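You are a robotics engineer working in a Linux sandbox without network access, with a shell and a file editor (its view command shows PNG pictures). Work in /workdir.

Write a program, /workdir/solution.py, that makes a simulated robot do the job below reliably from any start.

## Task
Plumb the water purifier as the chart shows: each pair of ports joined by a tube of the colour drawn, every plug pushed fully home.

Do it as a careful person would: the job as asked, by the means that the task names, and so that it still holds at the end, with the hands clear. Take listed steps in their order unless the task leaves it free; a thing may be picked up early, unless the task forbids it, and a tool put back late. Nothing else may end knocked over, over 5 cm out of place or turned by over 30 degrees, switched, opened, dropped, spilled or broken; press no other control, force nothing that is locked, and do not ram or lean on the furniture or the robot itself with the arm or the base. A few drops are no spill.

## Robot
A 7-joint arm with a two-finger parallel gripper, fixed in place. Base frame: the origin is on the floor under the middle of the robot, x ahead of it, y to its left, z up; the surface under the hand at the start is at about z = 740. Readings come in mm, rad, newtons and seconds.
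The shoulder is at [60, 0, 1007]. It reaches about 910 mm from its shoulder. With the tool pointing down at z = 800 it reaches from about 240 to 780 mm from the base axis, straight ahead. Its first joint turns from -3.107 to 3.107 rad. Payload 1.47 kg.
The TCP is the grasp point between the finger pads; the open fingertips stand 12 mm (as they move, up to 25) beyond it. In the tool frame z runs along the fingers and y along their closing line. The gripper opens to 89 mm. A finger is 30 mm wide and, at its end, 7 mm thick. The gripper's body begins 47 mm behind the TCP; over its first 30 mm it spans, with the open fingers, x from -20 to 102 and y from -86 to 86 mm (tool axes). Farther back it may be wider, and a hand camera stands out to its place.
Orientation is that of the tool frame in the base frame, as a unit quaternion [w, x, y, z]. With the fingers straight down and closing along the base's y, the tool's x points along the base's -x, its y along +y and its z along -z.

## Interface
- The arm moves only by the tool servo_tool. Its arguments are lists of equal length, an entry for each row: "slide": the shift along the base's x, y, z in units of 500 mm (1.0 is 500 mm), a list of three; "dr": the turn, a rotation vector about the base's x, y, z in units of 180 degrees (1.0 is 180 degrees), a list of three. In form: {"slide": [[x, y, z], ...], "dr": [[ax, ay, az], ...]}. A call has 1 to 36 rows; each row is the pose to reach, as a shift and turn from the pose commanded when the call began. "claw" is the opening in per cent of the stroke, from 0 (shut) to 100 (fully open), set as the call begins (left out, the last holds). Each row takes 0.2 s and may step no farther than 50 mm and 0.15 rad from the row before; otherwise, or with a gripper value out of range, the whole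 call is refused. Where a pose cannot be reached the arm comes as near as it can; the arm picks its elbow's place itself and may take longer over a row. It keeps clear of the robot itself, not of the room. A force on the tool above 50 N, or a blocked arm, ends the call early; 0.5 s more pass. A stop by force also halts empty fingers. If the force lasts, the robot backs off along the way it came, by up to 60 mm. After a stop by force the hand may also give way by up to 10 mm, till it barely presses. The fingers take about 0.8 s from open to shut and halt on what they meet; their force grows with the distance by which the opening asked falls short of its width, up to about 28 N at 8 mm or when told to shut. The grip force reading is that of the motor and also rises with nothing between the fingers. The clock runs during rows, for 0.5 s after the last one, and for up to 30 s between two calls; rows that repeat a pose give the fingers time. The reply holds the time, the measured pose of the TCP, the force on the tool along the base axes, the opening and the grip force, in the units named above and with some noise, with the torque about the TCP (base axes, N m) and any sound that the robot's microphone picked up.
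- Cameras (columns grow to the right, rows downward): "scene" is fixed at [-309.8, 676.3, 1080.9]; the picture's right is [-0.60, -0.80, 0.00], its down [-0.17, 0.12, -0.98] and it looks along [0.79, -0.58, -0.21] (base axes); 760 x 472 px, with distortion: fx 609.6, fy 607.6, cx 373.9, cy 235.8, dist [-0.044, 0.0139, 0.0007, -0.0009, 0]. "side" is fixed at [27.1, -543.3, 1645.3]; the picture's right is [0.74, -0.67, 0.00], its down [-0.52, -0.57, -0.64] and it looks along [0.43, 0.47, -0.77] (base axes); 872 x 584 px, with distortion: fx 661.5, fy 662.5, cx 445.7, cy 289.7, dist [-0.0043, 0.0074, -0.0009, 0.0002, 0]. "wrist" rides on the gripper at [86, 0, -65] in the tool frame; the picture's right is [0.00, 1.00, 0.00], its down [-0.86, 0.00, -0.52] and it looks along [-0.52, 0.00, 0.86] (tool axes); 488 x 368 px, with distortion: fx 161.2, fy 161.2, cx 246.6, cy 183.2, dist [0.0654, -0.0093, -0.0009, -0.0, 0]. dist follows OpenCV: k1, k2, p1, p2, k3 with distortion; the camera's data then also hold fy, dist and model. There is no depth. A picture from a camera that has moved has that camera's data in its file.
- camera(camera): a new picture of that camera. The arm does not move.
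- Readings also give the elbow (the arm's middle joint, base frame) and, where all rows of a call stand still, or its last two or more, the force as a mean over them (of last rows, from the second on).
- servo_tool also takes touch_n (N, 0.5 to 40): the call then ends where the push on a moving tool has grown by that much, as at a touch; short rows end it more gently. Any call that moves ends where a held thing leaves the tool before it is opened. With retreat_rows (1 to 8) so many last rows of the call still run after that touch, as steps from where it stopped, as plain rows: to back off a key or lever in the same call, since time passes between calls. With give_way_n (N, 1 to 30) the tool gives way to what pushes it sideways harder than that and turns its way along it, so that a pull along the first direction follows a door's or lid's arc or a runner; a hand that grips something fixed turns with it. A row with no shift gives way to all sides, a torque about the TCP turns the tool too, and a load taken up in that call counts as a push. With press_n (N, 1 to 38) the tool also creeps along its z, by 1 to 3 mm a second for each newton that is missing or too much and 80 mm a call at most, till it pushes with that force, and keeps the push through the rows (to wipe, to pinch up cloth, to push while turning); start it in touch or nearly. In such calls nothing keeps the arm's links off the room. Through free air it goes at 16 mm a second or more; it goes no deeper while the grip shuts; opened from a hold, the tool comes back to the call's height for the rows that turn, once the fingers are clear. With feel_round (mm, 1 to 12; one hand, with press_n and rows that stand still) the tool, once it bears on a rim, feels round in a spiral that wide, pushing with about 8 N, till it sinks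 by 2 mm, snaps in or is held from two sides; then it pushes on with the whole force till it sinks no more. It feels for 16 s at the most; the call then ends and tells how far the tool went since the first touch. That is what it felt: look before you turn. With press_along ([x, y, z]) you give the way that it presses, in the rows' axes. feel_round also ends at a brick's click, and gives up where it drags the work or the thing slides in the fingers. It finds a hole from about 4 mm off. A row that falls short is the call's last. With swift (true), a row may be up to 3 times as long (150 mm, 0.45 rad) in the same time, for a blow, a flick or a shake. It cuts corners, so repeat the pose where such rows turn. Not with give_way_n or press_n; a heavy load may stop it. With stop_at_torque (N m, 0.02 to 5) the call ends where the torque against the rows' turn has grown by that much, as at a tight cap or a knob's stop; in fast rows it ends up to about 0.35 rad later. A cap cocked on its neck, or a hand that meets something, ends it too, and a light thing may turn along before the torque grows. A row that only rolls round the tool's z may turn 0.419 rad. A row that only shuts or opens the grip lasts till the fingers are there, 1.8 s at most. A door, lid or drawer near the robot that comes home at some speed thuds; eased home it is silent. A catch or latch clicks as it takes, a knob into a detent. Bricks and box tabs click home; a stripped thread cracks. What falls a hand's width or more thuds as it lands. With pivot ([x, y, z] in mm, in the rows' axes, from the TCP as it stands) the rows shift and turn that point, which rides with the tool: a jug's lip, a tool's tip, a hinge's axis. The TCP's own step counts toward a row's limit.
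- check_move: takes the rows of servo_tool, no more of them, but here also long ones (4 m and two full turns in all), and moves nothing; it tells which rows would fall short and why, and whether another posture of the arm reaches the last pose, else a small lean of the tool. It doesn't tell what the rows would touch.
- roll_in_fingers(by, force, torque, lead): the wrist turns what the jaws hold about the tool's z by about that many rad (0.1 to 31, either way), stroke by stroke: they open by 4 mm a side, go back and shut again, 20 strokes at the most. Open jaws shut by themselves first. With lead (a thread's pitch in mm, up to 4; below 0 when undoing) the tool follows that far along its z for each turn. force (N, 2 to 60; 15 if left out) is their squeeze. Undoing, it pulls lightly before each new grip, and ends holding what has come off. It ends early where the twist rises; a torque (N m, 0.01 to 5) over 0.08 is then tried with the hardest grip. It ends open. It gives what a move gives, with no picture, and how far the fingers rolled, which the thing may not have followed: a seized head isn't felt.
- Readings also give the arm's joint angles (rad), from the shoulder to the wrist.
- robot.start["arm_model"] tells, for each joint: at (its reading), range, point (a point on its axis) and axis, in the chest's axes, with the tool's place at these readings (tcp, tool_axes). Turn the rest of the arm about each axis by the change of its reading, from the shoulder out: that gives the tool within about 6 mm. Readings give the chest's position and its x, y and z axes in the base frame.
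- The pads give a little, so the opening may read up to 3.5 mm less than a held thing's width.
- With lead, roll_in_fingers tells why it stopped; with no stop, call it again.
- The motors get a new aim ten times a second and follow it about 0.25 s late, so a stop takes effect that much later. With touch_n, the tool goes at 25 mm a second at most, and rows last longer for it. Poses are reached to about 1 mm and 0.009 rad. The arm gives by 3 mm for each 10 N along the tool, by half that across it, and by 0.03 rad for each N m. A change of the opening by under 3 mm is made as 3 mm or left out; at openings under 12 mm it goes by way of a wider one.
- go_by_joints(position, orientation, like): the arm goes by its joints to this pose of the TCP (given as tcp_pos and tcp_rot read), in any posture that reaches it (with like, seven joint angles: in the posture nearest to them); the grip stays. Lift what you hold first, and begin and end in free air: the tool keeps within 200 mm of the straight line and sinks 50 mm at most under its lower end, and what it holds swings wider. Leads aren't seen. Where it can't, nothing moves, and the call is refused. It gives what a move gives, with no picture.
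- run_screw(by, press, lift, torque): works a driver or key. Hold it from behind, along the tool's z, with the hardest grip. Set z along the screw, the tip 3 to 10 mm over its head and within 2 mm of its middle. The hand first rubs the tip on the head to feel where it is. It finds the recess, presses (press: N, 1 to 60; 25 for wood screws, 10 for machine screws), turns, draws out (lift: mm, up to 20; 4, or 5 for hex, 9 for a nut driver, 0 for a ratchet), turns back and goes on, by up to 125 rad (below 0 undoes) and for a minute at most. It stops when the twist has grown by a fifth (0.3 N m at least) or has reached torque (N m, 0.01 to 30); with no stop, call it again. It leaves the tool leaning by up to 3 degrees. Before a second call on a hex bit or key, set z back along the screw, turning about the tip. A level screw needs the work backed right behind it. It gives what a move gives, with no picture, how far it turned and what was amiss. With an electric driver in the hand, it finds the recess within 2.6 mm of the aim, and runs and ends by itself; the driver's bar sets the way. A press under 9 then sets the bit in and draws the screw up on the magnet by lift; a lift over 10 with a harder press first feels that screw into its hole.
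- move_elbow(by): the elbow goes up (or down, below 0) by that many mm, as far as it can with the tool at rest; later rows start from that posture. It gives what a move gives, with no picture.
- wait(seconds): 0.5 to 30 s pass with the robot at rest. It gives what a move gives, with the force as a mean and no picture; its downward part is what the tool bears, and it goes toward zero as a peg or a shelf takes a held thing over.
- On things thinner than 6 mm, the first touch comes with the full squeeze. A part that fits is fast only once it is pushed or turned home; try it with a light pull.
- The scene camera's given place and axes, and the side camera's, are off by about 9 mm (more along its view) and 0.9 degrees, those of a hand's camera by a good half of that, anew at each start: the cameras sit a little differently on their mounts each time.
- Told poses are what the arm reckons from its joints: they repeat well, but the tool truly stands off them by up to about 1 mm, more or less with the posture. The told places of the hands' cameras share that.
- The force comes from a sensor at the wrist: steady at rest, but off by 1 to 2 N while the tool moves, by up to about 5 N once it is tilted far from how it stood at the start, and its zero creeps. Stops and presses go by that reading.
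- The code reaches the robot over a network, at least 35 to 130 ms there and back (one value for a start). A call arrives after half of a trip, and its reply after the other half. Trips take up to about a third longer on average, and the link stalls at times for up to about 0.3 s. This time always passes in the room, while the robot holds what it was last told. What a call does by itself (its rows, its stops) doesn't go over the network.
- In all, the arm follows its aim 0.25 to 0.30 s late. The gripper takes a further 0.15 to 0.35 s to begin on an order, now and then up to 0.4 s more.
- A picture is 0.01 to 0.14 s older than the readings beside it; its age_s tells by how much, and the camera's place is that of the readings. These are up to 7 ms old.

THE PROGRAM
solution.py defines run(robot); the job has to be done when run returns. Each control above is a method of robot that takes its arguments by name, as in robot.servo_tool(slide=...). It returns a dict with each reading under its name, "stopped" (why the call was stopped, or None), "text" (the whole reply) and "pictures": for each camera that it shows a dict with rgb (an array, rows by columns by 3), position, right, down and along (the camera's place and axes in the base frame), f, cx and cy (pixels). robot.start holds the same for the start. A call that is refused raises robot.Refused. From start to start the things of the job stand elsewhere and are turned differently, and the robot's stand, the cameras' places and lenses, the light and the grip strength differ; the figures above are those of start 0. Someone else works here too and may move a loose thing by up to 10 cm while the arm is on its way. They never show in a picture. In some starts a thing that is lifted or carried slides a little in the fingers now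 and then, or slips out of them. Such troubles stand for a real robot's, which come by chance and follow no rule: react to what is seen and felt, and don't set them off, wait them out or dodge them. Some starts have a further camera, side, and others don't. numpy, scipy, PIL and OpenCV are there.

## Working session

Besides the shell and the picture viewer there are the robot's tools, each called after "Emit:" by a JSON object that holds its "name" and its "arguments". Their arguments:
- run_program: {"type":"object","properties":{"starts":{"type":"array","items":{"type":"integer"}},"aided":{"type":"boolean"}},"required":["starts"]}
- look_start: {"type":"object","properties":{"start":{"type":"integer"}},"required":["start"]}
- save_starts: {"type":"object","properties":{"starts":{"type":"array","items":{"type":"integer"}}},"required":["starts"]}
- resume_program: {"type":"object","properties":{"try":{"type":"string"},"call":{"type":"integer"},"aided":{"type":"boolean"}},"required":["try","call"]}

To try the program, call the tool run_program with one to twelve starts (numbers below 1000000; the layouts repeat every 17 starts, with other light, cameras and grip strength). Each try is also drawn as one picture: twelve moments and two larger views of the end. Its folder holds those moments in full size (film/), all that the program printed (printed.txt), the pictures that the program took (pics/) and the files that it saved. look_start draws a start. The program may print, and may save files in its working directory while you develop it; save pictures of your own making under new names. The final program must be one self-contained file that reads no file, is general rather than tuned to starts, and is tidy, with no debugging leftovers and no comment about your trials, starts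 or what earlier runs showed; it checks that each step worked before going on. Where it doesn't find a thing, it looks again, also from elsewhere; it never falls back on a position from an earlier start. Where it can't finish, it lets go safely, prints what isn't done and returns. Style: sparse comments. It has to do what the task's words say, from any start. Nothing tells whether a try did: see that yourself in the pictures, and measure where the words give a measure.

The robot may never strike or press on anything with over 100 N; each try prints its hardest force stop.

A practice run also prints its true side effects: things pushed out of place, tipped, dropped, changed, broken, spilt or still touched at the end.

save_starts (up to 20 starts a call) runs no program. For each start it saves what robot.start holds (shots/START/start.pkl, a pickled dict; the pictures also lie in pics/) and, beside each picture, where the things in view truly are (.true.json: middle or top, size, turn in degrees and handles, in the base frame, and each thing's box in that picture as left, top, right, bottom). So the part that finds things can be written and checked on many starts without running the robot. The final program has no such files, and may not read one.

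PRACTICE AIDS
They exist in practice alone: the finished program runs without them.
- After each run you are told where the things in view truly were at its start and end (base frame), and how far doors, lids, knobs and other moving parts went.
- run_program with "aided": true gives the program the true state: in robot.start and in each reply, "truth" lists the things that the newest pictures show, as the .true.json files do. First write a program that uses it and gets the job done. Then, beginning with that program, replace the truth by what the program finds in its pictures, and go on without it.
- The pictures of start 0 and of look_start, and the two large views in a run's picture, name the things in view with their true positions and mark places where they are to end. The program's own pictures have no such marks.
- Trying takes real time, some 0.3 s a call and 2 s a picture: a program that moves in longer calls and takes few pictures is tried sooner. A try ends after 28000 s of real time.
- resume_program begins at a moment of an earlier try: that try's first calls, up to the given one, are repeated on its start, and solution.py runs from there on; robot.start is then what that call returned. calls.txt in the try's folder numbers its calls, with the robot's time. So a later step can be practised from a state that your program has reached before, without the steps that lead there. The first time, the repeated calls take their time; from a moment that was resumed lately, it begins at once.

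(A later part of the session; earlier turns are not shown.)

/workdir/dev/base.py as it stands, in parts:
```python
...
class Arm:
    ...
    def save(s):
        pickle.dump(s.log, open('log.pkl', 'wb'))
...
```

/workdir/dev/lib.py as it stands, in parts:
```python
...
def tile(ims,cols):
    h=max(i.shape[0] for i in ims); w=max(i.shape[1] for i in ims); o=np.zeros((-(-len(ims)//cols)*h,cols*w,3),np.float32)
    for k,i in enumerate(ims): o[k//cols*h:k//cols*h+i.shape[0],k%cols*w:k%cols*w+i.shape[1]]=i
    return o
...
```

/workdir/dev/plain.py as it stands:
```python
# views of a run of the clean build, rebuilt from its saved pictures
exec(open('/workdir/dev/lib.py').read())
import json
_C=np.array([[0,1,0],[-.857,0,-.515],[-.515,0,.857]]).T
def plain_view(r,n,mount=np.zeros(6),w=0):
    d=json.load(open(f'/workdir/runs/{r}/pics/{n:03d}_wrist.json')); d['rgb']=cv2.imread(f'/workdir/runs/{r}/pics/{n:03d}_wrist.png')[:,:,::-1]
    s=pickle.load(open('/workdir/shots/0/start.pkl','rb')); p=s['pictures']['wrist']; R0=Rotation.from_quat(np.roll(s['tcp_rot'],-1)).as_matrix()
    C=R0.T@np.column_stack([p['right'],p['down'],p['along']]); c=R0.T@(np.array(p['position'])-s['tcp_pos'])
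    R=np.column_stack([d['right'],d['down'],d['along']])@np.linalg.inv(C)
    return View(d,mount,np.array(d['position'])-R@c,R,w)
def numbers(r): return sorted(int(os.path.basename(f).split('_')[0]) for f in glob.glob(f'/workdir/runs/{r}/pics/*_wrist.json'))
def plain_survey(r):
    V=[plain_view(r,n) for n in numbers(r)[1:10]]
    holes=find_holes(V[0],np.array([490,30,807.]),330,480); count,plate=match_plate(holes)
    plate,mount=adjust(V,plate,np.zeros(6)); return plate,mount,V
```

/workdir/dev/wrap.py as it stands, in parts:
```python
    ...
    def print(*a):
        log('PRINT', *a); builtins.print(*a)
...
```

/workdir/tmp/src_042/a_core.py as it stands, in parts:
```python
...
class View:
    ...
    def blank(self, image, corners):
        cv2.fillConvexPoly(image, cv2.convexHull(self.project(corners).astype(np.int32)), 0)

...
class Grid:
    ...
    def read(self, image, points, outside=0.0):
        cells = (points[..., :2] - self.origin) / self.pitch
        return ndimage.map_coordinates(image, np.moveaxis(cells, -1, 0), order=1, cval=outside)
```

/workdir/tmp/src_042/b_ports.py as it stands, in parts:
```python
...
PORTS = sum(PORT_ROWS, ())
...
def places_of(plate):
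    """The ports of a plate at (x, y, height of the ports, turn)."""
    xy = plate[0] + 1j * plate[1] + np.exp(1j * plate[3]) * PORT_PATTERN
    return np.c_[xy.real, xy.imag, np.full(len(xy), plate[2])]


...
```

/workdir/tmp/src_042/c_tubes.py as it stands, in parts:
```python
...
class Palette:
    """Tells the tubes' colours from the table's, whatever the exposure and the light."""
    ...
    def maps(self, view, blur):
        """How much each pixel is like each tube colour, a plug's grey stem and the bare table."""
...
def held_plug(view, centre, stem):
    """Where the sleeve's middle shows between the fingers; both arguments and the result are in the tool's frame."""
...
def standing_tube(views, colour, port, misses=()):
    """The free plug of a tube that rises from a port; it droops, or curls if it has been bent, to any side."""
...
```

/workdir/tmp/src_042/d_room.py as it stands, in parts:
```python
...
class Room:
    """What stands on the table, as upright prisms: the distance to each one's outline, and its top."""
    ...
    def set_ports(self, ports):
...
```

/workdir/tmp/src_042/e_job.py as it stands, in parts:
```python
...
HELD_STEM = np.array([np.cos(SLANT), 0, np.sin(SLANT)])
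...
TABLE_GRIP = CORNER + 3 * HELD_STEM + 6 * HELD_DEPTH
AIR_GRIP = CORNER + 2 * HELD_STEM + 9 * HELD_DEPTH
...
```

View /workdir/tmp/o.png

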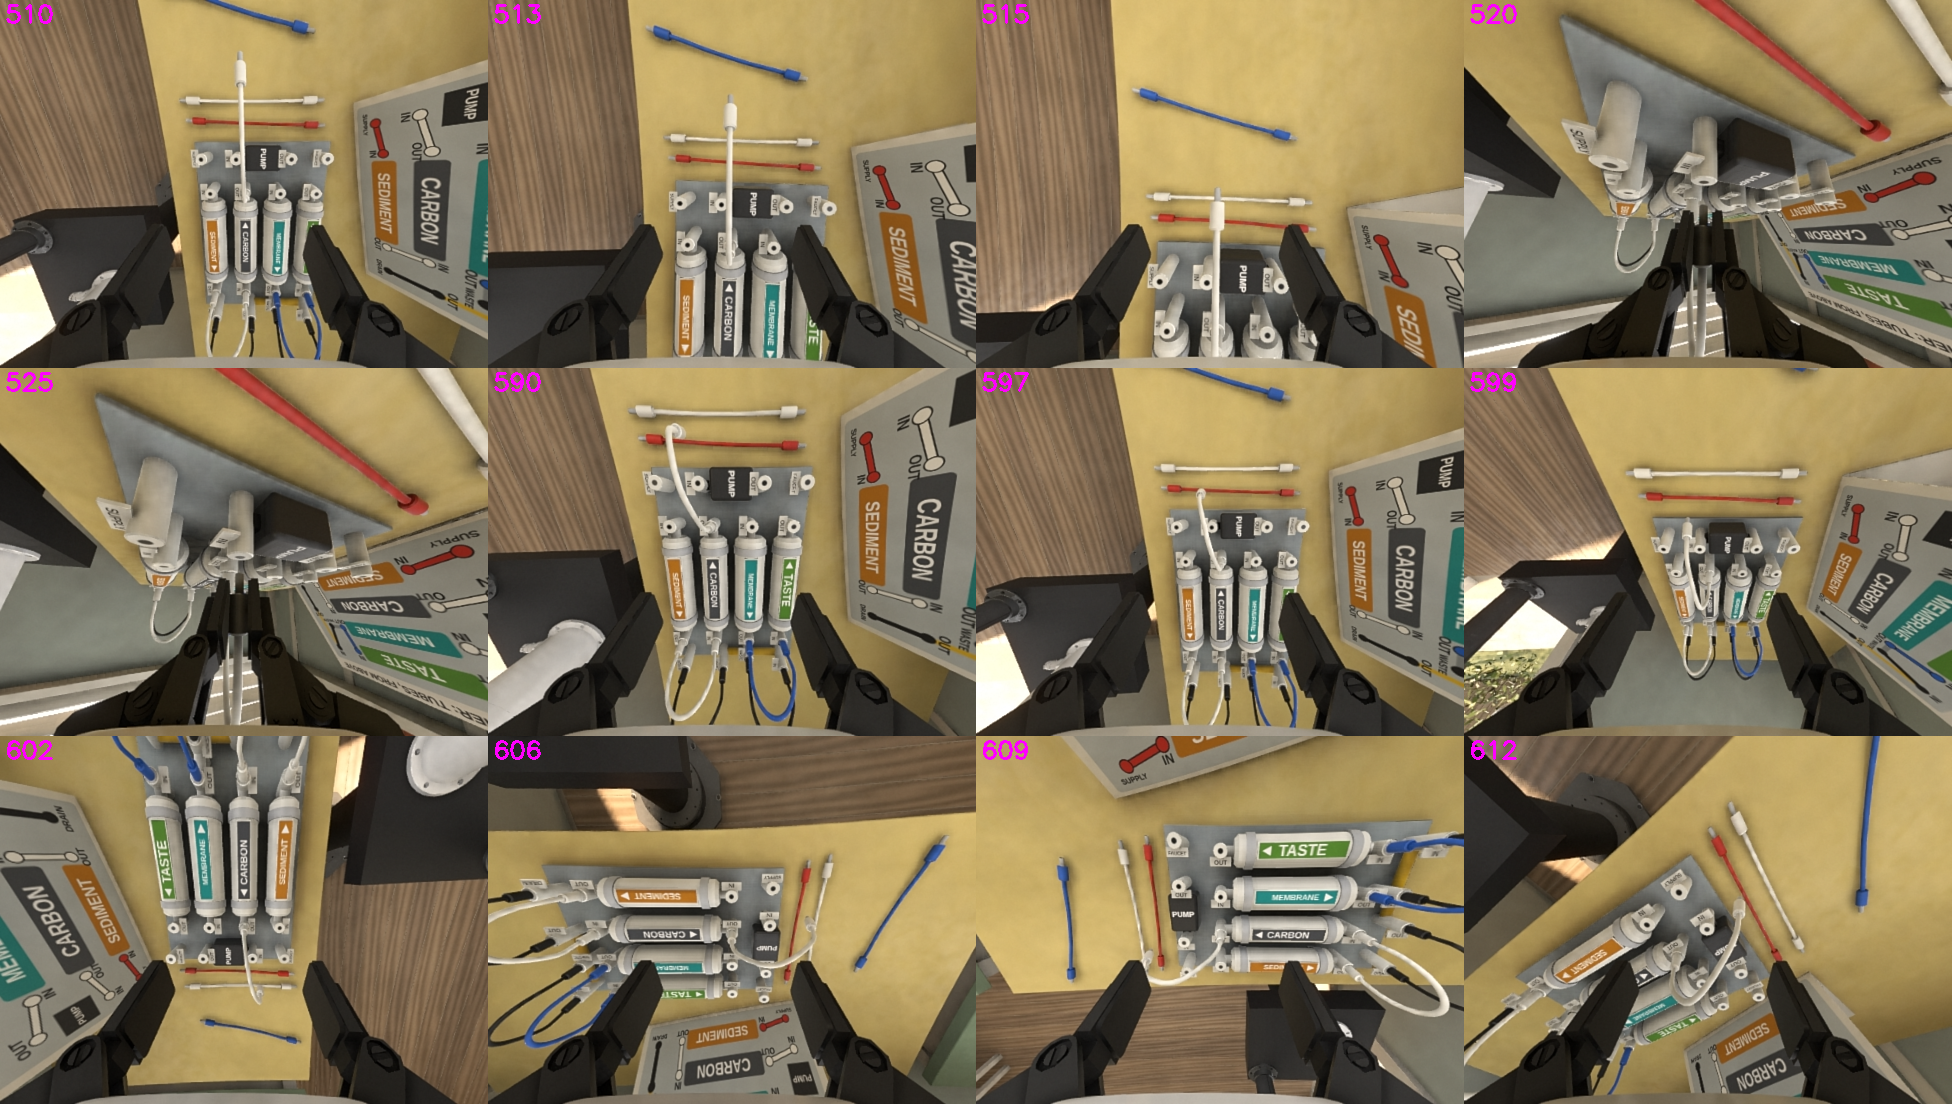

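```bash
cd /workdir && cat tmp/r183.py | head -40; ls dev; sed -n 60,150p src/c_tubes.py
```

```text
import sys; sys.argv=['x','0','0']
src=open('dev/planall.py').read(); exec(src[:src.index('for s in (map')])
j,t=load(13); link=LINKS[4]; port=j.ports['SEDIMENT IN']; print('j4 range',j.posture.limits[3])
for done in (LINKS[:4],LINKS[:4]+LINKS[5:6]):
    j.begun=list(done); j.plugged={n:0 for l in j.begun for n in l[1:]}; j.home=set(j.plugged); j.steps(); j.bad_headings=[]
    print([(turn,round(j.crowding(port,j.inward(port)+turn*DEG,TABLE_GRIP)),round(j.posture.ease(pose_with(TABLE_GRIP,port+TO_TIP*UP,j.inward(port)+turn*DEG,UPRIGHT)),2)) for turn in (-30,-15,0,15,30,45)])
    for k in range(3):
        w=j.ways_in(link); print('  ',[(round(c),o[1],round(h/DEG)) for c,o,h in w]); j.bad_headings+=[(j.ports[w[0][1][1]],w[0][2])]*4
base.py
build.sh
cam.py
dbg.py
e1.py
e2.py
e3.py
e4.py
ev.sh
fake.py
kin.py
lg.sh
lib.py
mkresume.py
parse.py
plain.py
planall.py
resume_head.py
why.py
wrap.py
wrap_drop.py
wrap_fault.py
wrap_push.py
wrap_survey.py


def across(view, points, tangents):
    return unit(np.cross(tangents, points - view.place) + 1e-9)


def plug_match(view, colour, centres, stems):
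    """How well plugs with these sleeve middles and stem directions match the view; 1.6 at best."""
    u, v, kind, weight = PLUG_PATTERN.T
    slant = np.abs((unit(centres - view.place) * stems).sum(-1, keepdims=True))
    rim = np.interp(u, (-13, 13, 28), (-1, 1, 0.45)) * np.sqrt(np.maximum(SLEEVE_RADIUS ** 2 - v * v, 0))
    along = u + rim * np.minimum(slant / np.sqrt(1.001 - slant ** 2), 1.5)
    points = (centres[..., None, :] + along[..., None] * stems[..., None, :]
              + v[:, None] * across(view, centres, stems)[..., None, :])
    values = view.sample(np.dstack([view.maps[colour], view.maps[STEM_MAP]]), points)
    return np.where(kind > 0, values[..., 1], values[..., 0]) @ weight


def tube_match(view, colour, points):
    """How much of a ridge of the colour the view shows at each point of these curves."""
    side = across(view, points, np.gradient(points, axis=-2))
    left, middle, right = (view.sample(view.maps[colour], points + v * side) for v in (-7, 0, 7))
    return middle - 0.3 * (left + right) - 0.4 * np.minimum(left, right)


def best_of(score, guess, spread, rounds=7, count=160):
    """Cross-entropy search: narrows a cloud of guesses onto the best score."""
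    random = np.random.default_rng(0)
    best, cloud = np.array(guess, float), guess + spread * random.normal(size=(count, len(guess)))
    for _ in range(rounds):
        cloud[0] = best
        values = score(cloud)
        elite = cloud[np.argsort(-values)[:count // 8]]
        best, top = elite[0], values.max()
        mix = random.normal(size=(count, len(elite))) / np.sqrt(len(elite))
        cloud = (best + elite.mean(0)) / 2 + 1.15 * mix @ (elite - elite.mean(0))
        cloud += 0.02 * spread * random.normal(size=cloud.shape)
    return best, top


def plug_candidates(view, grid, colour, least=0.6):
    """Places and headings at which a plug may lie on the grid's level."""
    maps = view.sample(np.dstack([view.maps[colour], view.maps[STEM_MAP]]), grid.points)
    reach = int(40 / grid.pitch) + 1
    u, v, kind, weight = PLUG_PATTERN.T
    cells = np.argwhere(cv2.blur(maps[..., 0], (5, 5)) > 0.4)
    padded = np.pad(maps, ((reach, reach), (reach, reach), (0, 0)))
    score, heading = np.zeros(grid.shape), np.zeros(grid.shape)
    for angle in np.arange(36) * 10 * DEG:
        steps = (u[:, None] * level(angle) + v[:, None] * level(angle + np.pi / 2)) / grid.pitch
        i, j = (np.rint(steps[:, k]).astype(int) + cells[:, k:k + 1] + reach for k in (0, 1))
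        value = padded[i, j, kind.astype(int)] @ weight
        better = value > score[tuple(cells.T)]
        score[tuple(cells[better].T)], heading[tuple(cells[better].T)] = value[better], angle
    peaks = np.argwhere((score == ndimage.maximum_filter(score, 7)) & (score > least))
    peaks = peaks[np.argsort(-score[tuple(peaks.T)])[:10]]
    return [(grid.at(cell), heading[tuple(cell)]) for cell in peaks]


def bent(centre, headings, pitches):
    """Tubes that leave a plug at `centre`; the angles give the way of each of 21 pieces and the far plug."""
    ways = level(headings) * np.cos(pitches)[..., None] + UP * np.sin(pitches)[..., None]
    lengths = np.r_[SLEEVE / 2, np.full(20, TUBE / 20), SLEEVE / 2]
    points = centre[..., None, :] + np.cumsum(ways * lengths[:, None], -2)
    return points[..., :-1, :], points[..., -1, :], ways


def bends(knots):
    """Spreads angles given at evenly spaced knots over the pieces of a tube."""
    at = np.r_[0, (np.arange(20) + 0.5) / 20, 1] * (knots.shape[-1] - 1)
    return knots @ np.maximum(0, 1 - np.abs(at - np.arange(knots.shape[-1])[:, None]))


class Tube:
    def __init__(self, colour, curve, plugs, stems, clarity, score):
        self.colour, self.curve, self.plugs, self.stems = colour, curve, plugs, stems
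        self.clarity, self.score = clarity, score
        self.whole, self.covered, self.covering = True, 0.0, 0.0
        knots = np.vstack([plugs[0] + 28 * stems[0], curve, plugs[1] + 28 * stems[1]])
        length = np.r_[0, np.cumsum(span(np.diff(knots, axis=0)))]
        self.line = np.stack([np.interp(np.linspace(0, length[-1], 146), length, k) for k in knots.T], -1)


def trace(view, colour, centre, heading):
    """Follows a lying tube from a plug to its other end."""
    def shape(x):
        headings = bends(heading + np.pi + np.cumsum(x[:, 2:], 1))
        near = centre + np.c_[x[:, :2], np.zeros(len(x))]
        curve, far, ways = bent(near, headings, 0 * headings)
        return curve - 2 * UP, np.stack([near, far], 1), np.stack([-ways[:, 0], ways[:, -1]], 1)
```

```bash
cd /workdir && sed -n 1,60p src/c_tubes.py; cat src/a_core.py
```

```text
COLOURS = ("red", "white", "blue", "black")
STEM, SLEEVE, TUBE = 15.0, 26.0, 208.0
SLEEVE_RADIUS, TUBE_RADIUS = 7.0, 3.2


class Palette:
    """Tells the tubes' colours from the table's, whatever the exposure and the light."""

    def __init__(self, views, ports):
        places = np.array(list(ports.values()))
        rings = (places[:, None] + 7.2 * level(np.arange(12) * 30 * DEG)).reshape(-1, 3)
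        around = Grid(places.mean(0) - UP * POST_HEIGHT, 110, 360, 10).points
        around = around[np.abs(around[..., 1] - places[:, 1].mean()) > 250]
        whites, tables = [], []
        for view in views:
            ring, table = (view.sample(view.rgb, p)[view.sample(view.clear, p) > 0.9] for p in (rings, around))
            if len(ring) > 40 and len(table) > 100:
                white = np.median(ring, 0)
                whites.append(white / white[1])
                tables.append(np.median(table, 0) / white)
        self.white, self.table = np.median(whites, 0), np.median(tables, 0)

    def maps(self, view, blur):
        """How much each pixel is like each tube colour, a plug's grey stem and the bare table."""
        def bareness(rgb):
            tint = np.log((rgb + 0.02) / (self.table + 0.02))
            return ramp(np.hypot(tint[..., 0] - tint[..., 1], tint[..., 2] - tint[..., 1]), 0.17, 0.07)

        rgb = cv2.GaussianBlur(view.rgb, (0, 0), 0.5) / (200 * self.white).astype(np.float32)
        bare = (bareness(rgb) > 0.3) & (view.clear > 0)
        if bare.sum() > 2000:
            rgb = rgb * (self.table / np.median(rgb[bare], 0))
        table = bareness(rgb) * view.clear
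        light = rgb[..., 1] / self.table[1]
        weight = table * np.minimum(light, 1) ** 4
        light = (cv2.blur(weight * light, (27, 27)) + 0.01) / (cv2.blur(weight, (27, 27)) + 0.01)
        r, g, b = np.moveaxis(rgb / light[..., None], -1, 0)
        red_of_table, _, blue_of_table = self.table / self.table[1]
        red = ramp((r - red_of_table * g) / (r + 0.1), 0.1, 0.5)
        blue = ramp((b - r) / (b + 0.1), 0.06, 0.5)
        grey = ramp((b + 0.01) / (g + 0.01), blue_of_table + 0.06, 0.97) * ramp(red + blue, 0.5, 0.1)
        white = grey * ramp(g, 0.4, 0.75)
        black = ramp(np.maximum(r, b), 0.68, 0.36) * (0.7 + 0.3 * grey) * ramp(red + blue, 0.8, 0.3)
        stem = grey * ramp(g, 0.25, 0.42)
        return [cv2.GaussianBlur((m * view.clear).astype(np.float32), (0, 0), blur)
                for m in (red, white, blue, black, stem, table)]


STEM_MAP, TABLE_MAP = 4, 5
# Stations along a plug, from the sleeve's middle toward the tip: place, offset, map, weight.
PLUG_PATTERN = np.array(
    [(u, v, 0, 1 / 25) for u in (-11, -6, 0, 6, 11) for v in (-5.5, -3, 0, 3, 5.5)]
    + [(u, v, 0, -0.5 / 10) for u in (-10, -5, 0, 5, 10) for v in (-9.5, 9.5)]
    + [(u, v, 0, -0.5 / 12) for u in (-19, -15.5, 15.5) for v in (-6.5, 6.5)] * 2
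    + [(u, v, 0, 0.25 / 6) for u in (-17, -23, -29) for v in (-1.2, 1.2)]
    + [(u, v, 0, -0.25 / 6) for u in (-24, -29, -34) for v in (-6.5, 6.5)]
    + [(u, v, 1, 0.35 / 8) for u in (16, 19, 22, 25.5) for v in (-1.5, 1.5)]
    + [(u, v, 1, -0.2 / 6) for u in (18, 22, 26) for v in (-6, 6)]
    + [(u, v, 1, -0.15 / 4) for u in (31, 35) for v in (-1.5, 1.5)])

"""Plumbs the water purifier: eight tubes, each plug seated in its port and pushed home.

A pose is [x, y, z, heading, tilt]: the hand's camera lies toward `heading`, and the fingers
lean that way by `tilt`. Lengths are in mm, angles in rad.
"""
import collections
import itertools

import cv2
import numpy as np
from scipy import ndimage
from scipy.optimize import least_squares, minimize
from scipy.spatial.transform import Rotation

UP = np.array([0.0, 0.0, 1.0])
DEG = np.pi / 180
CAMERA = (88.0, 0.0, -68.0)


class Setback(Exception):
    """A step did not work; the caller looks again and retries."""


def unit(v):
    return v / np.linalg.norm(v, axis=-1, keepdims=True)


def wrap(angle):
    return (angle + np.pi) % (2 * np.pi) - np.pi


def ramp(value, low, high):
    return np.clip((value - low) / (high - low), 0, 1)


def level(angle):
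    return np.stack([np.cos(angle), np.sin(angle), np.zeros_like(angle)], -1)


def bearing(v):
    return np.arctan2(v[..., 1], v[..., 0])


def span(v):
    return np.hypot(v[..., 0], v[..., 1])


def axes_of(heading, tilt):
    h, c, s = level(heading), np.cos(tilt), np.sin(tilt)
    x, z = h * c + UP * s, h * s - UP * c
    return np.column_stack([x, np.cross(z, x), z])


def pose_with(in_tool, at, heading, tilt, near=None):
    """The pose that brings a point of the tool to `at`, unwound to the heading `near` or the wrist's middle."""
    tcp = at - axes_of(heading, tilt) @ np.asarray(in_tool, float)
    near = bearing(tcp) if near is None else near
    return np.r_[tcp, near + wrap(heading - near), tilt]


def point_of(pose, in_tool):
    return pose[:3] + np.asarray(in_tool, float) @ axes_of(*pose[3:]).T


def shifted(pose, by):
    return pose + np.r_[by, 0, 0]


def between(a, b, step=45.0, turn=0.125, about=(0, 0, 0)):
    """Poses from a (left out) to b, along which the tool's point `about` goes straight."""
    p, q = point_of(a, about), point_of(b, about)
    swing = np.linalg.norm(b[3:] - a[3:])
    way = np.linalg.norm(q - p) + swing * np.linalg.norm(about)
    count = int(max(1, np.ceil(way / step), np.ceil(swing / turn)))
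    poses = []
    for u in np.arange(1, count + 1) / count:
        angles = a[3:] + (b[3:] - a[3:]) * u
        poses.append(np.r_[p + (q - p) * u - axes_of(*angles) @ np.asarray(about, float), angles])
    return poses


class Arm:
    def __init__(self, robot):
        self.robot = robot
        self.reply = robot.start
        self.pose = np.zeros(5)
        self.pose[3] = bearing(np.array(self.reply["tcp_pos"])) - self.reply["joint angles"][6]
        self.mount, self.snaps = np.zeros(6), 0
        self.sync()

    @property
    def tcp(self):
        return np.array(self.reply["tcp_pos"], float)

    @property
    def axes(self):
        return Rotation.from_quat(np.roll(self.reply["tcp_rot"], -1)).as_matrix()

    @property
    def force(self):
        return np.array(self.reply["force"], float)

    @property
    def width(self):
        return self.reply["gripper_width"]

    def sync(self):
        """Takes the measured pose as the commanded one."""
        self.commanded = self.axes
        heading = bearing(self.commanded[:, 1]) + np.pi / 2
        heading = self.pose[3] + wrap(heading - self.pose[3])
        z = self.commanded[:, 2]
        self.pose = np.r_[self.tcp, heading, np.arctan2(z @ level(heading), -z[2])]

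    def rows(self, poses):
        roll = Rotation.from_matrix(axes_of(*self.pose[3:]).T @ self.commanded).as_rotvec()
        turns = []
        for i, pose in enumerate(poses):
            left = max(0.0, 1 - 0.02 * (i + 1) / (np.linalg.norm(roll) + 1e-9))
            turns.append(axes_of(*pose[3:]) @ Rotation.from_rotvec(roll * left).as_matrix())
        halves = [np.zeros(3)]
        for R in turns:
            short = Rotation.from_matrix(R @ self.commanded.T).as_rotvec() / np.pi
            halves.append(min(short, short - 2 * unit(short + 1e-12), key=lambda v: np.linalg.norm(v - halves[-1])))
        return turns, dict(slide=[((pose[:3] - self.pose[:3]) / 500).tolist() for pose in poses],
                           dr=[v.tolist() for v in halves[1:]])

    def follow(self, poses, **options):
        """Runs through the poses; returns why it stopped, or None."""
        poses = list(poses)
        while poses:
            poses = between(self.pose, poses[0]) + poses[1:]
            turned = [np.linalg.norm(pose[3:] - self.pose[3:]) > 2.9 for pose in poses[:36]]
            count = turned.index(True) if any(turned) else len(turned)
            part, poses = poses[:count], poses[count:]
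            turns, rows = self.rows(part)
            try:
                self.reply = self.robot.servo_tool(**rows, **options)
            except self.robot.Refused as refusal:
                raise Setback(f"a move was refused: {refusal}")
            self.snaps += "snap" in self.reply["text"]
            self.pose, self.commanded = np.array(part[-1], float), turns[-1]
            off = np.linalg.norm(self.tcp - self.pose[:3])
            twist = Rotation.from_matrix(self.axes @ self.commanded.T).magnitude()
            if self.reply["stopped"] or "press_n" in options or off > 2 or twist > 0.02:
                self.sync()
            if self.reply["stopped"]:
                return self.reply["stopped"]
        return None

    def route(self, *poses, **spacing):
        steps = []
        for a, b in zip((self.pose,) + poses, poses):
            steps += between(a, b, **spacing)
        return steps

    def move(self, *poses, **options):
        return self.follow(self.route(*poses), **options)

    def hurry(self, *poses, **options):
        steps = self.route(*poses, step=80, turn=0.25)
        return self.follow(steps + steps[-1:], swift=True, **options)

    def rest(self, rows, **options):
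        return self.follow([self.pose] * rows, **options)

    def repose(self, joints):
        """Takes another posture at the same pose."""
        turn = np.roll(Rotation.from_matrix(axes_of(*self.pose[3:])).as_quat(), 1)
        try:
            self.reply = self.robot.go_by_joints(position=self.pose[:3].tolist(), orientation=turn.tolist(),
                                                 like=joints.tolist())
        except self.robot.Refused:
            self.reply = self.robot.move_elbow(by=150)
        self.sync()

    def look(self):
        picture = self.robot.camera(camera="wrist")["pictures"]["wrist"]
        return View(picture, self.mount, self.tcp, self.axes, self.width)


class View:
    """A picture of the wrist camera; `mount` corrects the camera's told place and axes."""

    def __init__(self, picture, mount, tcp, axes, opening):
        self.rgb = np.asarray(picture["rgb"], np.float32)
        self.told_place = np.array(picture["position"], float)
        self.told_axes = np.column_stack([picture["right"], picture["down"], picture["along"]])
        self.focal = np.array([picture["f"], picture.get("fy", picture["f"])])
        self.centre = np.array([picture["cx"], picture["cy"]])
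        self.dist = np.array(picture.get("dist", np.zeros(5)), float)
        self.set_mount(mount)
        self.tcp, self.tool = tcp, axes
        self.clear = self.beside_hand(tcp, axes, opening)

    def set_mount(self, mount):
        self.place = self.told_place + self.told_axes @ mount[:3]
        self.axes = self.told_axes @ Rotation.from_rotvec(mount[3:]).as_matrix()

    def pixels(self, q):
        depth = np.maximum(q[..., 2], 1e-3)
        x, y = q[..., 0] / depth, q[..., 1] / depth
        r = np.minimum(x * x + y * y, 6)
        k1, k2, p1, p2, k3 = self.dist
        gain = 1 + r * (k1 + r * (k2 + r * k3))
        x, y = np.clip(x, -3, 3), np.clip(y, -3, 3)
        return self.centre + self.focal * np.stack([x * gain + 2 * p1 * x * y + p2 * (r + 2 * x * x),
                                                    y * gain + 2 * p2 * x * y + p1 * (r + 2 * y * y)], -1)

    def project(self, points):
        return self.pixels((points - self.place) @ self.axes)

    def beside_hand(self, tcp, axes, opening):
        """1 where the picture is not taken up by the hand itself."""
        clear = np.ones(self.rgb.shape[:2], np.uint8)
        w, back = opening / 2, 13 * (opening / 89) ** 2
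        boxes = [((-20, 32), (-56, 56), (-50, -44))]
        for side in (-1, 1):
            boxes.append(((-17, 17), (side * (w - 1.5), side * (w + 10)), (-24 - back, 28 - back)))
            boxes.append(((-17, 17), (side * (w - 1.5), side * (w + 19)), (-32 - back, 12 - back)))
            boxes.append(((-10, 12), (side * w, side * (w + 54)), (-50, -24 - back)))
        for box in boxes:
            self.blank(clear, tcp + np.array(list(itertools.product(*box))) @ axes.T)
        return clear.astype(np.float32)

    def blank(self, image, corners):
        cv2.fillConvexPoly(image, cv2.convexHull(self.project(corners).astype(np.int32)), 0)

    def sample(self, image, points):
        uv = self.project(points).astype(np.float32)
        flat = uv.reshape(-1, 2)
        padded = np.resize(flat, (-(-len(flat) // 1000), 1000, 2))
        values = cv2.remap(image, padded, None, cv2.INTER_LINEAR, borderMode=cv2.BORDER_CONSTANT)
        return values.reshape((-1,) + image.shape[2:])[:len(flat)].reshape(uv.shape[:-1] + image.shape[2:])


class Grid:
    """A level raster of the base frame: rows run along x, columns along y."""

    def __init__(self, centre, half_x, half_y, pitch):
        self.origin = np.array([centre[0] - half_x, centre[1] - half_y])
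        self.pitch, self.z = pitch, centre[2]
        self.shape = (int(2 * half_x / pitch) + 1, int(2 * half_y / pitch) + 1)
        self.points = self.at(np.moveaxis(np.indices(self.shape), 0, -1))

    def at(self, cells):
        xy = self.origin + np.asarray(cells) * self.pitch
        return np.concatenate([xy, np.full(xy.shape[:-1] + (1,), self.z)], -1)

    def read(self, image, points, outside=0.0):
        cells = (points[..., :2] - self.origin) / self.pitch
        return ndimage.map_coordinates(image, np.moveaxis(cells, -1, 0), order=1, cval=outside)
```

```bash
cd /workdir && cat src/d_room.py; cat dev/fake.py | head -40
```

```text
def hand_points(opening):
    """Points all over the hand and the wrist, in the tool's frame."""
    def fill(*ranges):
        return list(itertools.product(*(np.linspace(*r) for r in ranges)))

    w, back = opening / 2, 13 * (opening / 89) ** 2
    half = (fill((-15, 15, 6), (w, w + 7, 3), (12 - back, 25 - back, 3))
            + fill((-15, 15, 3), (w, w + 14, 2), (-23 - back, 10 - back, 4))
            + [(x, w + 20 + 28 * u, -25 - 20 * u) for x in (-10, 10) for u in np.linspace(0, 1, 5)])
    body = (fill((-20, 32, 4), (-53, 53, 7), (-47, -70, 2)) + fill((-60, 34, 5), (-45, 45, 5), (-85, -157, 4))
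            + [(x, y, z) for y in (-15, 15) for x, z in ((98, -71), (110, -92), (89, -104), (77, -85), (55, -95))]
            + [(50 * np.cos(a), 50 * np.sin(a), z) for a in np.arange(10) * 36 * DEG for z in (-185, -220, -255, -290)])
    return np.vstack([half, np.array(half) * [1, -1, 1], body])


class Room:
    """What stands on the table, as upright prisms: the distance to each one's outline, and its top."""

    def __init__(self, plate):
        self.table = plate[2] - POST_HEIGHT
        self.grid = Grid(np.r_[550, plate[1], self.table], 450, 800, 2.0)
        self.bare = np.zeros(self.grid.shape, bool)
        self.chart, self.plugs, self.arches, self.margin, self.inside = [], [], [], None, None

    def set_ports(self, ports):
        self.ports = ports
        places = np.array(list(ports.values()))
        self.centre = places.mean(0)
        ahead = unit(ports["TASTE OUT"] + ports["TASTE IN"] - ports["SEDIMENT IN"] - ports["SEDIMENT OUT"])
        self.ahead, self.left = ahead, np.cross(UP, ahead)
        x, y = (self.grid.points - self.centre) @ ahead, (self.grid.points - self.centre) @ self.left
        at = dict(zip(ports, (places - self.centre) @ np.array([ahead, self.left]).T))

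        def around(names, near, far, wide):
            (x0, y0), (x1, y1) = np.min([at[n] for n in names], 0), np.max([at[n] for n in names], 0)
            return (x > x0 - near) & (x < x1 + far) & (y > y0 - wide) & (y < y1 + wide)

        self.plate = around(ports, 34, 30, 31)
        parts = around(PORT_ROWS[1] + PORT_ROWS[2], 28, 32, 0) | around(("PUMP IN", "PUMP OUT"), -12, -12, 25)
        parts |= around(("RESTRICTOR OUT", "RESTRICTOR IN"), 0, 0, 10)
        for name in ports:
            parts |= around([name], 25, -8, 17) | (span(self.grid.points - ports[name]) < 11)
        self.board = [self.prism(self.plate, 9), self.prism(parts, POST_HEIGHT - 1)]
        self.cartridges = np.array([ports[name] + beside * ahead - UP * down for name in PORT_ROWS[1] + PORT_ROWS[2]
                                    for beside in (-30, 30) for down in (0, 50)])
        self.behind = x > max(p[0] for p in at.values()) + 45

    def prism(self, outline, height):
        distance = cv2.distanceTransform((~outline).astype(np.uint8), cv2.DIST_L2, 5)
        return distance * self.grid.pitch, self.table + height

    def strokes(self, lines, radius):
        image = np.zeros(self.grid.shape, np.uint8)
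        cells = [np.rint((line[:, :2] - self.grid.origin) / self.grid.pitch)[:, ::-1].astype(np.int32) for line in lines]
        distance, _ = self.prism(cv2.polylines(image, cells, False, 1) > 0, 0)
        return np.maximum(distance - radius, 0)

    def take_in(self, view):
        """Notes the bare table in a view. What hides the table behind the purifier is the leaning chart."""
        self.bare |= view.sample(view.maps[TABLE_MAP], self.grid.points) > 0.5
        disc = cv2.getStructuringElement(cv2.MORPH_ELLIPSE, (25, 25))
        table = cv2.morphologyEx(cv2.medianBlur(self.bare.astype(np.uint8), 5), cv2.MORPH_CLOSE, disc) > 0
        self.margin, _ = self.prism(~table | self.plate, 0)
        self.inside, _ = self.prism(cv2.morphologyEx(np.uint8(table | self.plate | self.behind), cv2.MORPH_CLOSE, disc) == 0, 0)
        chart = self.behind & ~table
        depth = ndimage.maximum_filter1d(np.cumsum(chart, 0) * self.grid.pitch, 41, axis=1)
        self.chart = [self.prism(chart & (depth > 0.6 * (top - 55)), top) for top in (50, 100, 155, 210, 265)]

    def set_tubes(self, plugged, links):
        dots = [np.array([self.ports[name]] * 2) for name in plugged]
        lines = [np.array([self.ports[name] for name in link[1:]]) for link in links]
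        self.plugs = [(self.strokes(dots, 8), self.centre[2] + 25)] if dots else []
        self.arches = [(self.strokes(lines, 8), self.centre[2] + 108)] if lines else []

    @property
    def solid(self):
        return self.board + self.chart + self.plugs

    def clutter(self, tubes):
        if not tubes:
            return []
        sleeves = [np.array([p - 6 * s, p + 6 * s]) for tube in tubes for p, s in zip(tube.plugs, tube.stems)]
        return [(self.strokes([tube.line for tube in tubes], TUBE_RADIUS), self.table + 10),
                (self.strokes(sleeves, SLEEVE_RADIUS), self.table + 15)]

    def on_plate(self, line):
        return self.plate[self.cells(line)].mean() > 0.1

    def cells(self, points):
        cells = np.rint((points[..., :2] - self.grid.origin) / self.grid.pitch).astype(int)
        return tuple(np.moveaxis(np.clip(cells, 0, np.array(self.grid.shape) - 1), -1, 0))

    def gap_of(self, points, prisms):
        cells, z = self.cells(points), points[..., 2]
        return min((np.hypot(distance[cells], np.maximum(z - top, 0)).min() for distance, top in prisms), default=999.0)

    def gap(self, poses, hand, prisms=None):
        """The least distance between the hand at these poses and the prisms; by default the fixed things."""
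        points = np.array([point_of(pose, hand) for pose in poses])
        return self.gap_of(points, self.board + self.chart if prisms is None else prisms)


class Posture:
    """Foresees the joints: along a path the servo takes the least joint motion."""

    def __init__(self, start):
        model, chest = start["arm_model"], np.array(start["chest axes"], float)
        self.zero, self.limits = np.array(model["at"]), np.array(model["range"])
        self.points = np.array(model["point"]) @ chest + start["chest position"]
        self.axes = unit(np.array(model["axis"]) @ chest)
        self.tcp = np.array(model["tcp"]) @ chest + start["chest position"]
        self.tool = (np.array(model["tool_axes"]) @ chest).T
        self.skews = np.cross(np.eye(3), self.axes[:, None])
        wrist = (self.points[5] - self.tcp) @ self.tool
        self.shoulder, self.wrist_offset, self.hand_length = self.points[1], span(wrist), -wrist[2]

    def stretch(self, pose):
        """From the shoulder to the wrist's centre, which lies a little beside the tool's axis."""
        z = axes_of(*pose[3:])[:, 2]
        arm = pose[:3] - self.hand_length * z - self.shoulder
        return arm - self.wrist_offset * unit(arm - (arm @ z) * z + 1e-6)

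    def tucked(self, pose, limit=612):
        """The pose, drawn in toward the shoulder as far as the arm's reach asks."""
        arm = self.stretch(pose)
        excess = max(0, span(arm) - np.sqrt(max(limit ** 2 - arm[2] ** 2, 0)))
        return shifted(pose, -excess * level(bearing(arm)))

    def through(self, corners, **spacing):
        """A path from the first corner (left out) through the others, bowed inward where it is too far."""
        path = []
        for a, b in zip(corners, corners[1:]):
            if np.abs(a - b).max() > 1e-6:
                limit = max(612, np.linalg.norm(self.stretch(a)), np.linalg.norm(self.stretch(b)))
                knots = [a] + [self.tucked(pose, limit) for pose in between(a, b, **spacing)]
                path += sum((between(p, q, **spacing) for p, q in zip(knots, knots[1:])), [])
        return path

    def chain(self, joints):
        angles = (joints - self.zero)[:, None, None]
        turns = np.eye(3) + np.sin(angles) * self.skews + (1 - np.cos(angles)) * self.skews @ self.skews
        R, t, points, axes = np.eye(3), np.zeros(3), np.empty((7, 3)), np.empty((7, 3))
        for i in range(7):
            points[i], axes[i] = R @ self.points[i] + t, R @ self.axes[i]
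            R = R @ turns[i]
            t = points[i] - R @ self.points[i]
        return R @ self.tcp + t, R @ self.tool, points, axes

    def solve(self, joints, pose, rounds, upright=False):
        wanted = axes_of(*pose[3:])
        for _ in range(rounds):
            tcp, R, points, axes = self.chain(joints)
            E = wanted @ R.T
            error = np.r_[(pose[:3] - tcp) / 300, (E[2, 1] - E[1, 2]) / 2, (E[0, 2] - E[2, 0]) / 2, (E[1, 0] - E[0, 1]) / 2]
            if np.linalg.norm(error) < 0.002:
                break
            J = np.vstack([np.cross(axes, tcp - points).T / 300, axes.T])
            J[:, 2] *= not upright
            step = J.T @ np.linalg.solve(J @ J.T + 1e-4 * np.eye(6), error)
            joints = joints + step * min(1, 0.5 / (np.abs(step).max() + 1e-9))
        return joints, np.linalg.norm(error), points

    def upright(self, pose):
        """The joints for a pose with the elbow on top, or None."""
        guess = np.array([bearing(pose), 0, 0, 1.9, 0, 1.2, bearing(pose) - pose[3]])
        joints, error, _ = self.solve(guess, pose, 14, upright=True)
        return joints if error < 0.003 and self.slack(joints) > 0 else None

    def ease(self, pose):
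        joints = self.upright(pose)
        return -1.0 if joints is None else self.slack(joints)

    def slack(self, joints, points=None):
        points = self.chain(joints)[2] if points is None else points
        reach = np.linalg.norm(points[5] - points[1])
        return min(np.min(joints - self.limits[:, 0]) - 0.08, np.min(self.limits[:, 1] - joints) - 0.08,
                   (638 - reach) / 100)

    def along(self, joints, poses, room):
        """The least room that the joints have along a path; below 0 it cannot be followed."""
        least = 1.0
        for pose in poses:
            before = joints
            joints, error, points = self.solve(joints, pose, 8)
            forearm = points[5] + np.linspace(0, 1, 4)[:, None] * (points[3] - points[5])
            least = min(least, self.slack(joints, points), 1 - np.abs(joints - before).max(), 1 - error / 0.01,
                        (room.gap_of(forearm, room.board + room.chart) - 65) / 30, (forearm[:, 2].min() - room.table - 70) / 30)
            if least < 0:
                break
        return least


# offline stand-in for the robot: kinematics only, to exercise the planner
exec(open('/workdir/dev/lib.py').read())
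import time
def offline_job(r):
    L=views_of(r); s=int(r.split('start')[1])%17; start=pickle.load(open(f'/workdir/shots/{s}/start.pkl','rb'))
    class R:
        Refused=KeyError
        def check_move(s,**k): return dict(text='ok')
    R.start=start
    j=Job.__new__(Job); j.robot=R(); j.arm=Arm(j.robot); j.posture=Posture(start)
    S=[l for l in L if l['tag']=='survey']
    if os.path.exists(r+'/ports.pkl'): ports,mount=pickle.load(open(r+'/ports.pkl','rb'))[:2]
    V=[view_of(l,mount) for l in S]; j.ports=ports; j.arm.mount=mount
    P=np.array([ports[n] for n in PORTS]); plate=least_squares(lambda x:(places_of(x)-P).ravel(),np.r_[P.mean(0),0]).x; j.room=Room(plate); j.set_plate(plate); j.palette=Palette(V,ports); j.inspected=False
    for v in V: v.maps=j.palette.maps(v,0.3); j.room.take_in(v)
    j.height=j.room.centre[2]+165; j.todo=list(LINKS); j.misses=[]; j.bad_headings=[]; j.tries=collections.Counter(); j.begun=[]; j.plugged={}; j.home=set()
    return j,L,V
def put(j,pose):
    j.arm.pose=np.array(pose); j.arm.commanded=axes_of(*pose[3:]); j.arm.reply=dict(j.arm.reply); j.arm.reply['joint angles']=j.posture.upright(pose)
```

```bash
cd /workdir && cat > tmp/c210.py <<'E'
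exec(open('/workdir/dev/plain.py').read())
r='042_start210'
plate,mount,V=plain_survey(r); ports=dict(zip(PORTS,places_of(plate))); pal=Palette(V,ports); room=Room(plate); room.set_ports(ports)
port=ports['CARBON OUT']; print(port,ports['PUMP IN'])
def get(n,blur=0.3,blank=True):
    v=plain_view(r,n,mount,89); v.maps=pal.maps(v,blur)
    if blank: v.blank(v.maps[1],room.cartridges)
    return v
if __name__=='__main__':
  for group in ((597,599,602,606,609),(624,626,629,633,636),(706,708,712,716,719),(1416,1418,1421,1425,1428)):
    vs=[get(n) for n in group]
    for n,v in zip(group,vs):
        c,s,val=standing_tube([v],1,port); print(n,c,s,round(val,2))
    for k in (2,3,5):
        c,s,val=standing_tube(vs[:k],1,port); print('joint',k,c,s,round(val,2))
E
python tmp/c210.py
```

```text
[416.82 285.58 806.7 ] [402.02 354.09 806.7 ]
597 [389.84 417.48 810.53] [-0.02  0.16 -0.99] 1.67
599 [413.52 113.68 870.96] [-0.07 -0.86 -0.5 ] 1.86
602 [408.86 423.74 793.6 ] [ 0.08  0.24 -0.97] 2.08
606 [392.64 413.37 830.39] [-0.06  0.25 -0.97] 1.67
609 [379.06 419.99 814.12] [-0.02  0.35 -0.94] 2.0
joint 2 [413.3  106.51 895.33] [-0.04 -0.96 -0.27] 1.27
joint 3 [390.77 414.41 829.49] [-0.04  0.22 -0.97] 1.24
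joint 5 [390.41 412.35 830.39] [-0.05  0.23 -0.97] 1.28
624 [391.47 413.96 824.57] [-0.03  0.25 -0.97] 1.68
626 [414.18 107.4  873.14] [-0.06 -0.92 -0.4 ] 1.79
629 [409.43 424.38 793.71] [ 0.08  0.26 -0.96] 2.08
633 [392.59 413.75 830.63] [-0.06  0.26 -0.96] 1.65
636 [380.42 418.38 816.4 ] [-0.01  0.34 -0.94] 2.15
joint 2 [412.7  106.   895.02] [-0.05 -0.96 -0.29] 1.22
joint 3 [390.7  414.76 829.28] [-0.05  0.22 -0.98] 1.21
joint 5 [390.48 412.48 830.52] [-0.06  0.24 -0.97] 1.28
706 [390.98 416.64 810.09] [-0.02  0.16 -0.99] 1.72
708 [414.14 110.18 876.15] [-0.05 -0.91 -0.41] 1.98
712 [409.06 423.44 793.45] [ 0.08  0.24 -0.97] 2.08
716 [392.87 413.59 830.62] [-0.06  0.27 -0.96] 1.69
719 [378.87 420.39 814.84] [-0.03  0.32 -0.95] 2.2
joint 2 [413.86 108.12 874.66] [-0.06 -0.9  -0.43] 1.25
joint 3 [390.17 413.25 830.79] [-0.05  0.23 -0.97] 1.25
joint 5 [390.17 412.23 830.44] [-0.05  0.26 -0.96] 1.35
1416 [389.31 412.82 822.6 ] [-0.07  0.29 -0.95] 1.74
1418 [413.49 106.42 873.25] [-0.06 -0.93 -0.37] 1.86
1421 [410.03 427.99 793.58] [ 0.08  0.29 -0.95] 2.2
1425 [579.59 320.47 859.71] [ 0.79  0.23 -0.57] 1.66
1428 [378.9  419.82 814.18] [-0.02  0.34 -0.94] 1.78
joint 2 [413.33 107.01 897.19] [-0.04 -0.96 -0.28] 1.31
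joint 3 [391.07 412.83 829.87] [-0.05  0.23 -0.97] 1.28
joint 5 [390.66 412.26 830.1 ] [-0.07  0.23 -0.97] 1.29
```

```bash
cd /workdir && cat > tmp/zoom.py <<'E'
import sys
exec(open('/workdir/dev/plain.py').read())
r=sys.argv[1]; cols=int(sys.argv[2]); ims=[]
for n in map(int,sys.argv[3:]):
    v=plain_view(r,n,np.zeros(6),14)
    im=cv2.resize(np.ascontiguousarray(v.rgb[150:300,196:296]),None,fx=3,fy=3,interpolation=cv2.INTER_CUBIC)
    im=np.ascontiguousarray(np.clip(255*(np.clip(im,0,255)/255)**.55,0,255).astype(np.uint8))
    g=AIR_GRIP if os.environ.get('AIR','').split(',').count(str(n)) else TABLE_GRIP
    c=held_plug(v,g,HELD_STEM)
    cv2.putText(im,'%d %.1f'%(n,(c-g)@HELD_STEM),(5,22),0,.7,(255,0,255),2); ims.append(im)
save('/workdir/tmp/o.png',tile(ims,cols))
E
AIR=520,525,772,777,423,428 python tmp/zoom.py 042_start210 6 423 428 520 525 772 777 815 825 847 882 923 1006 1061 1066 1105 1151 1192 1255
```

```text
(no output)
```

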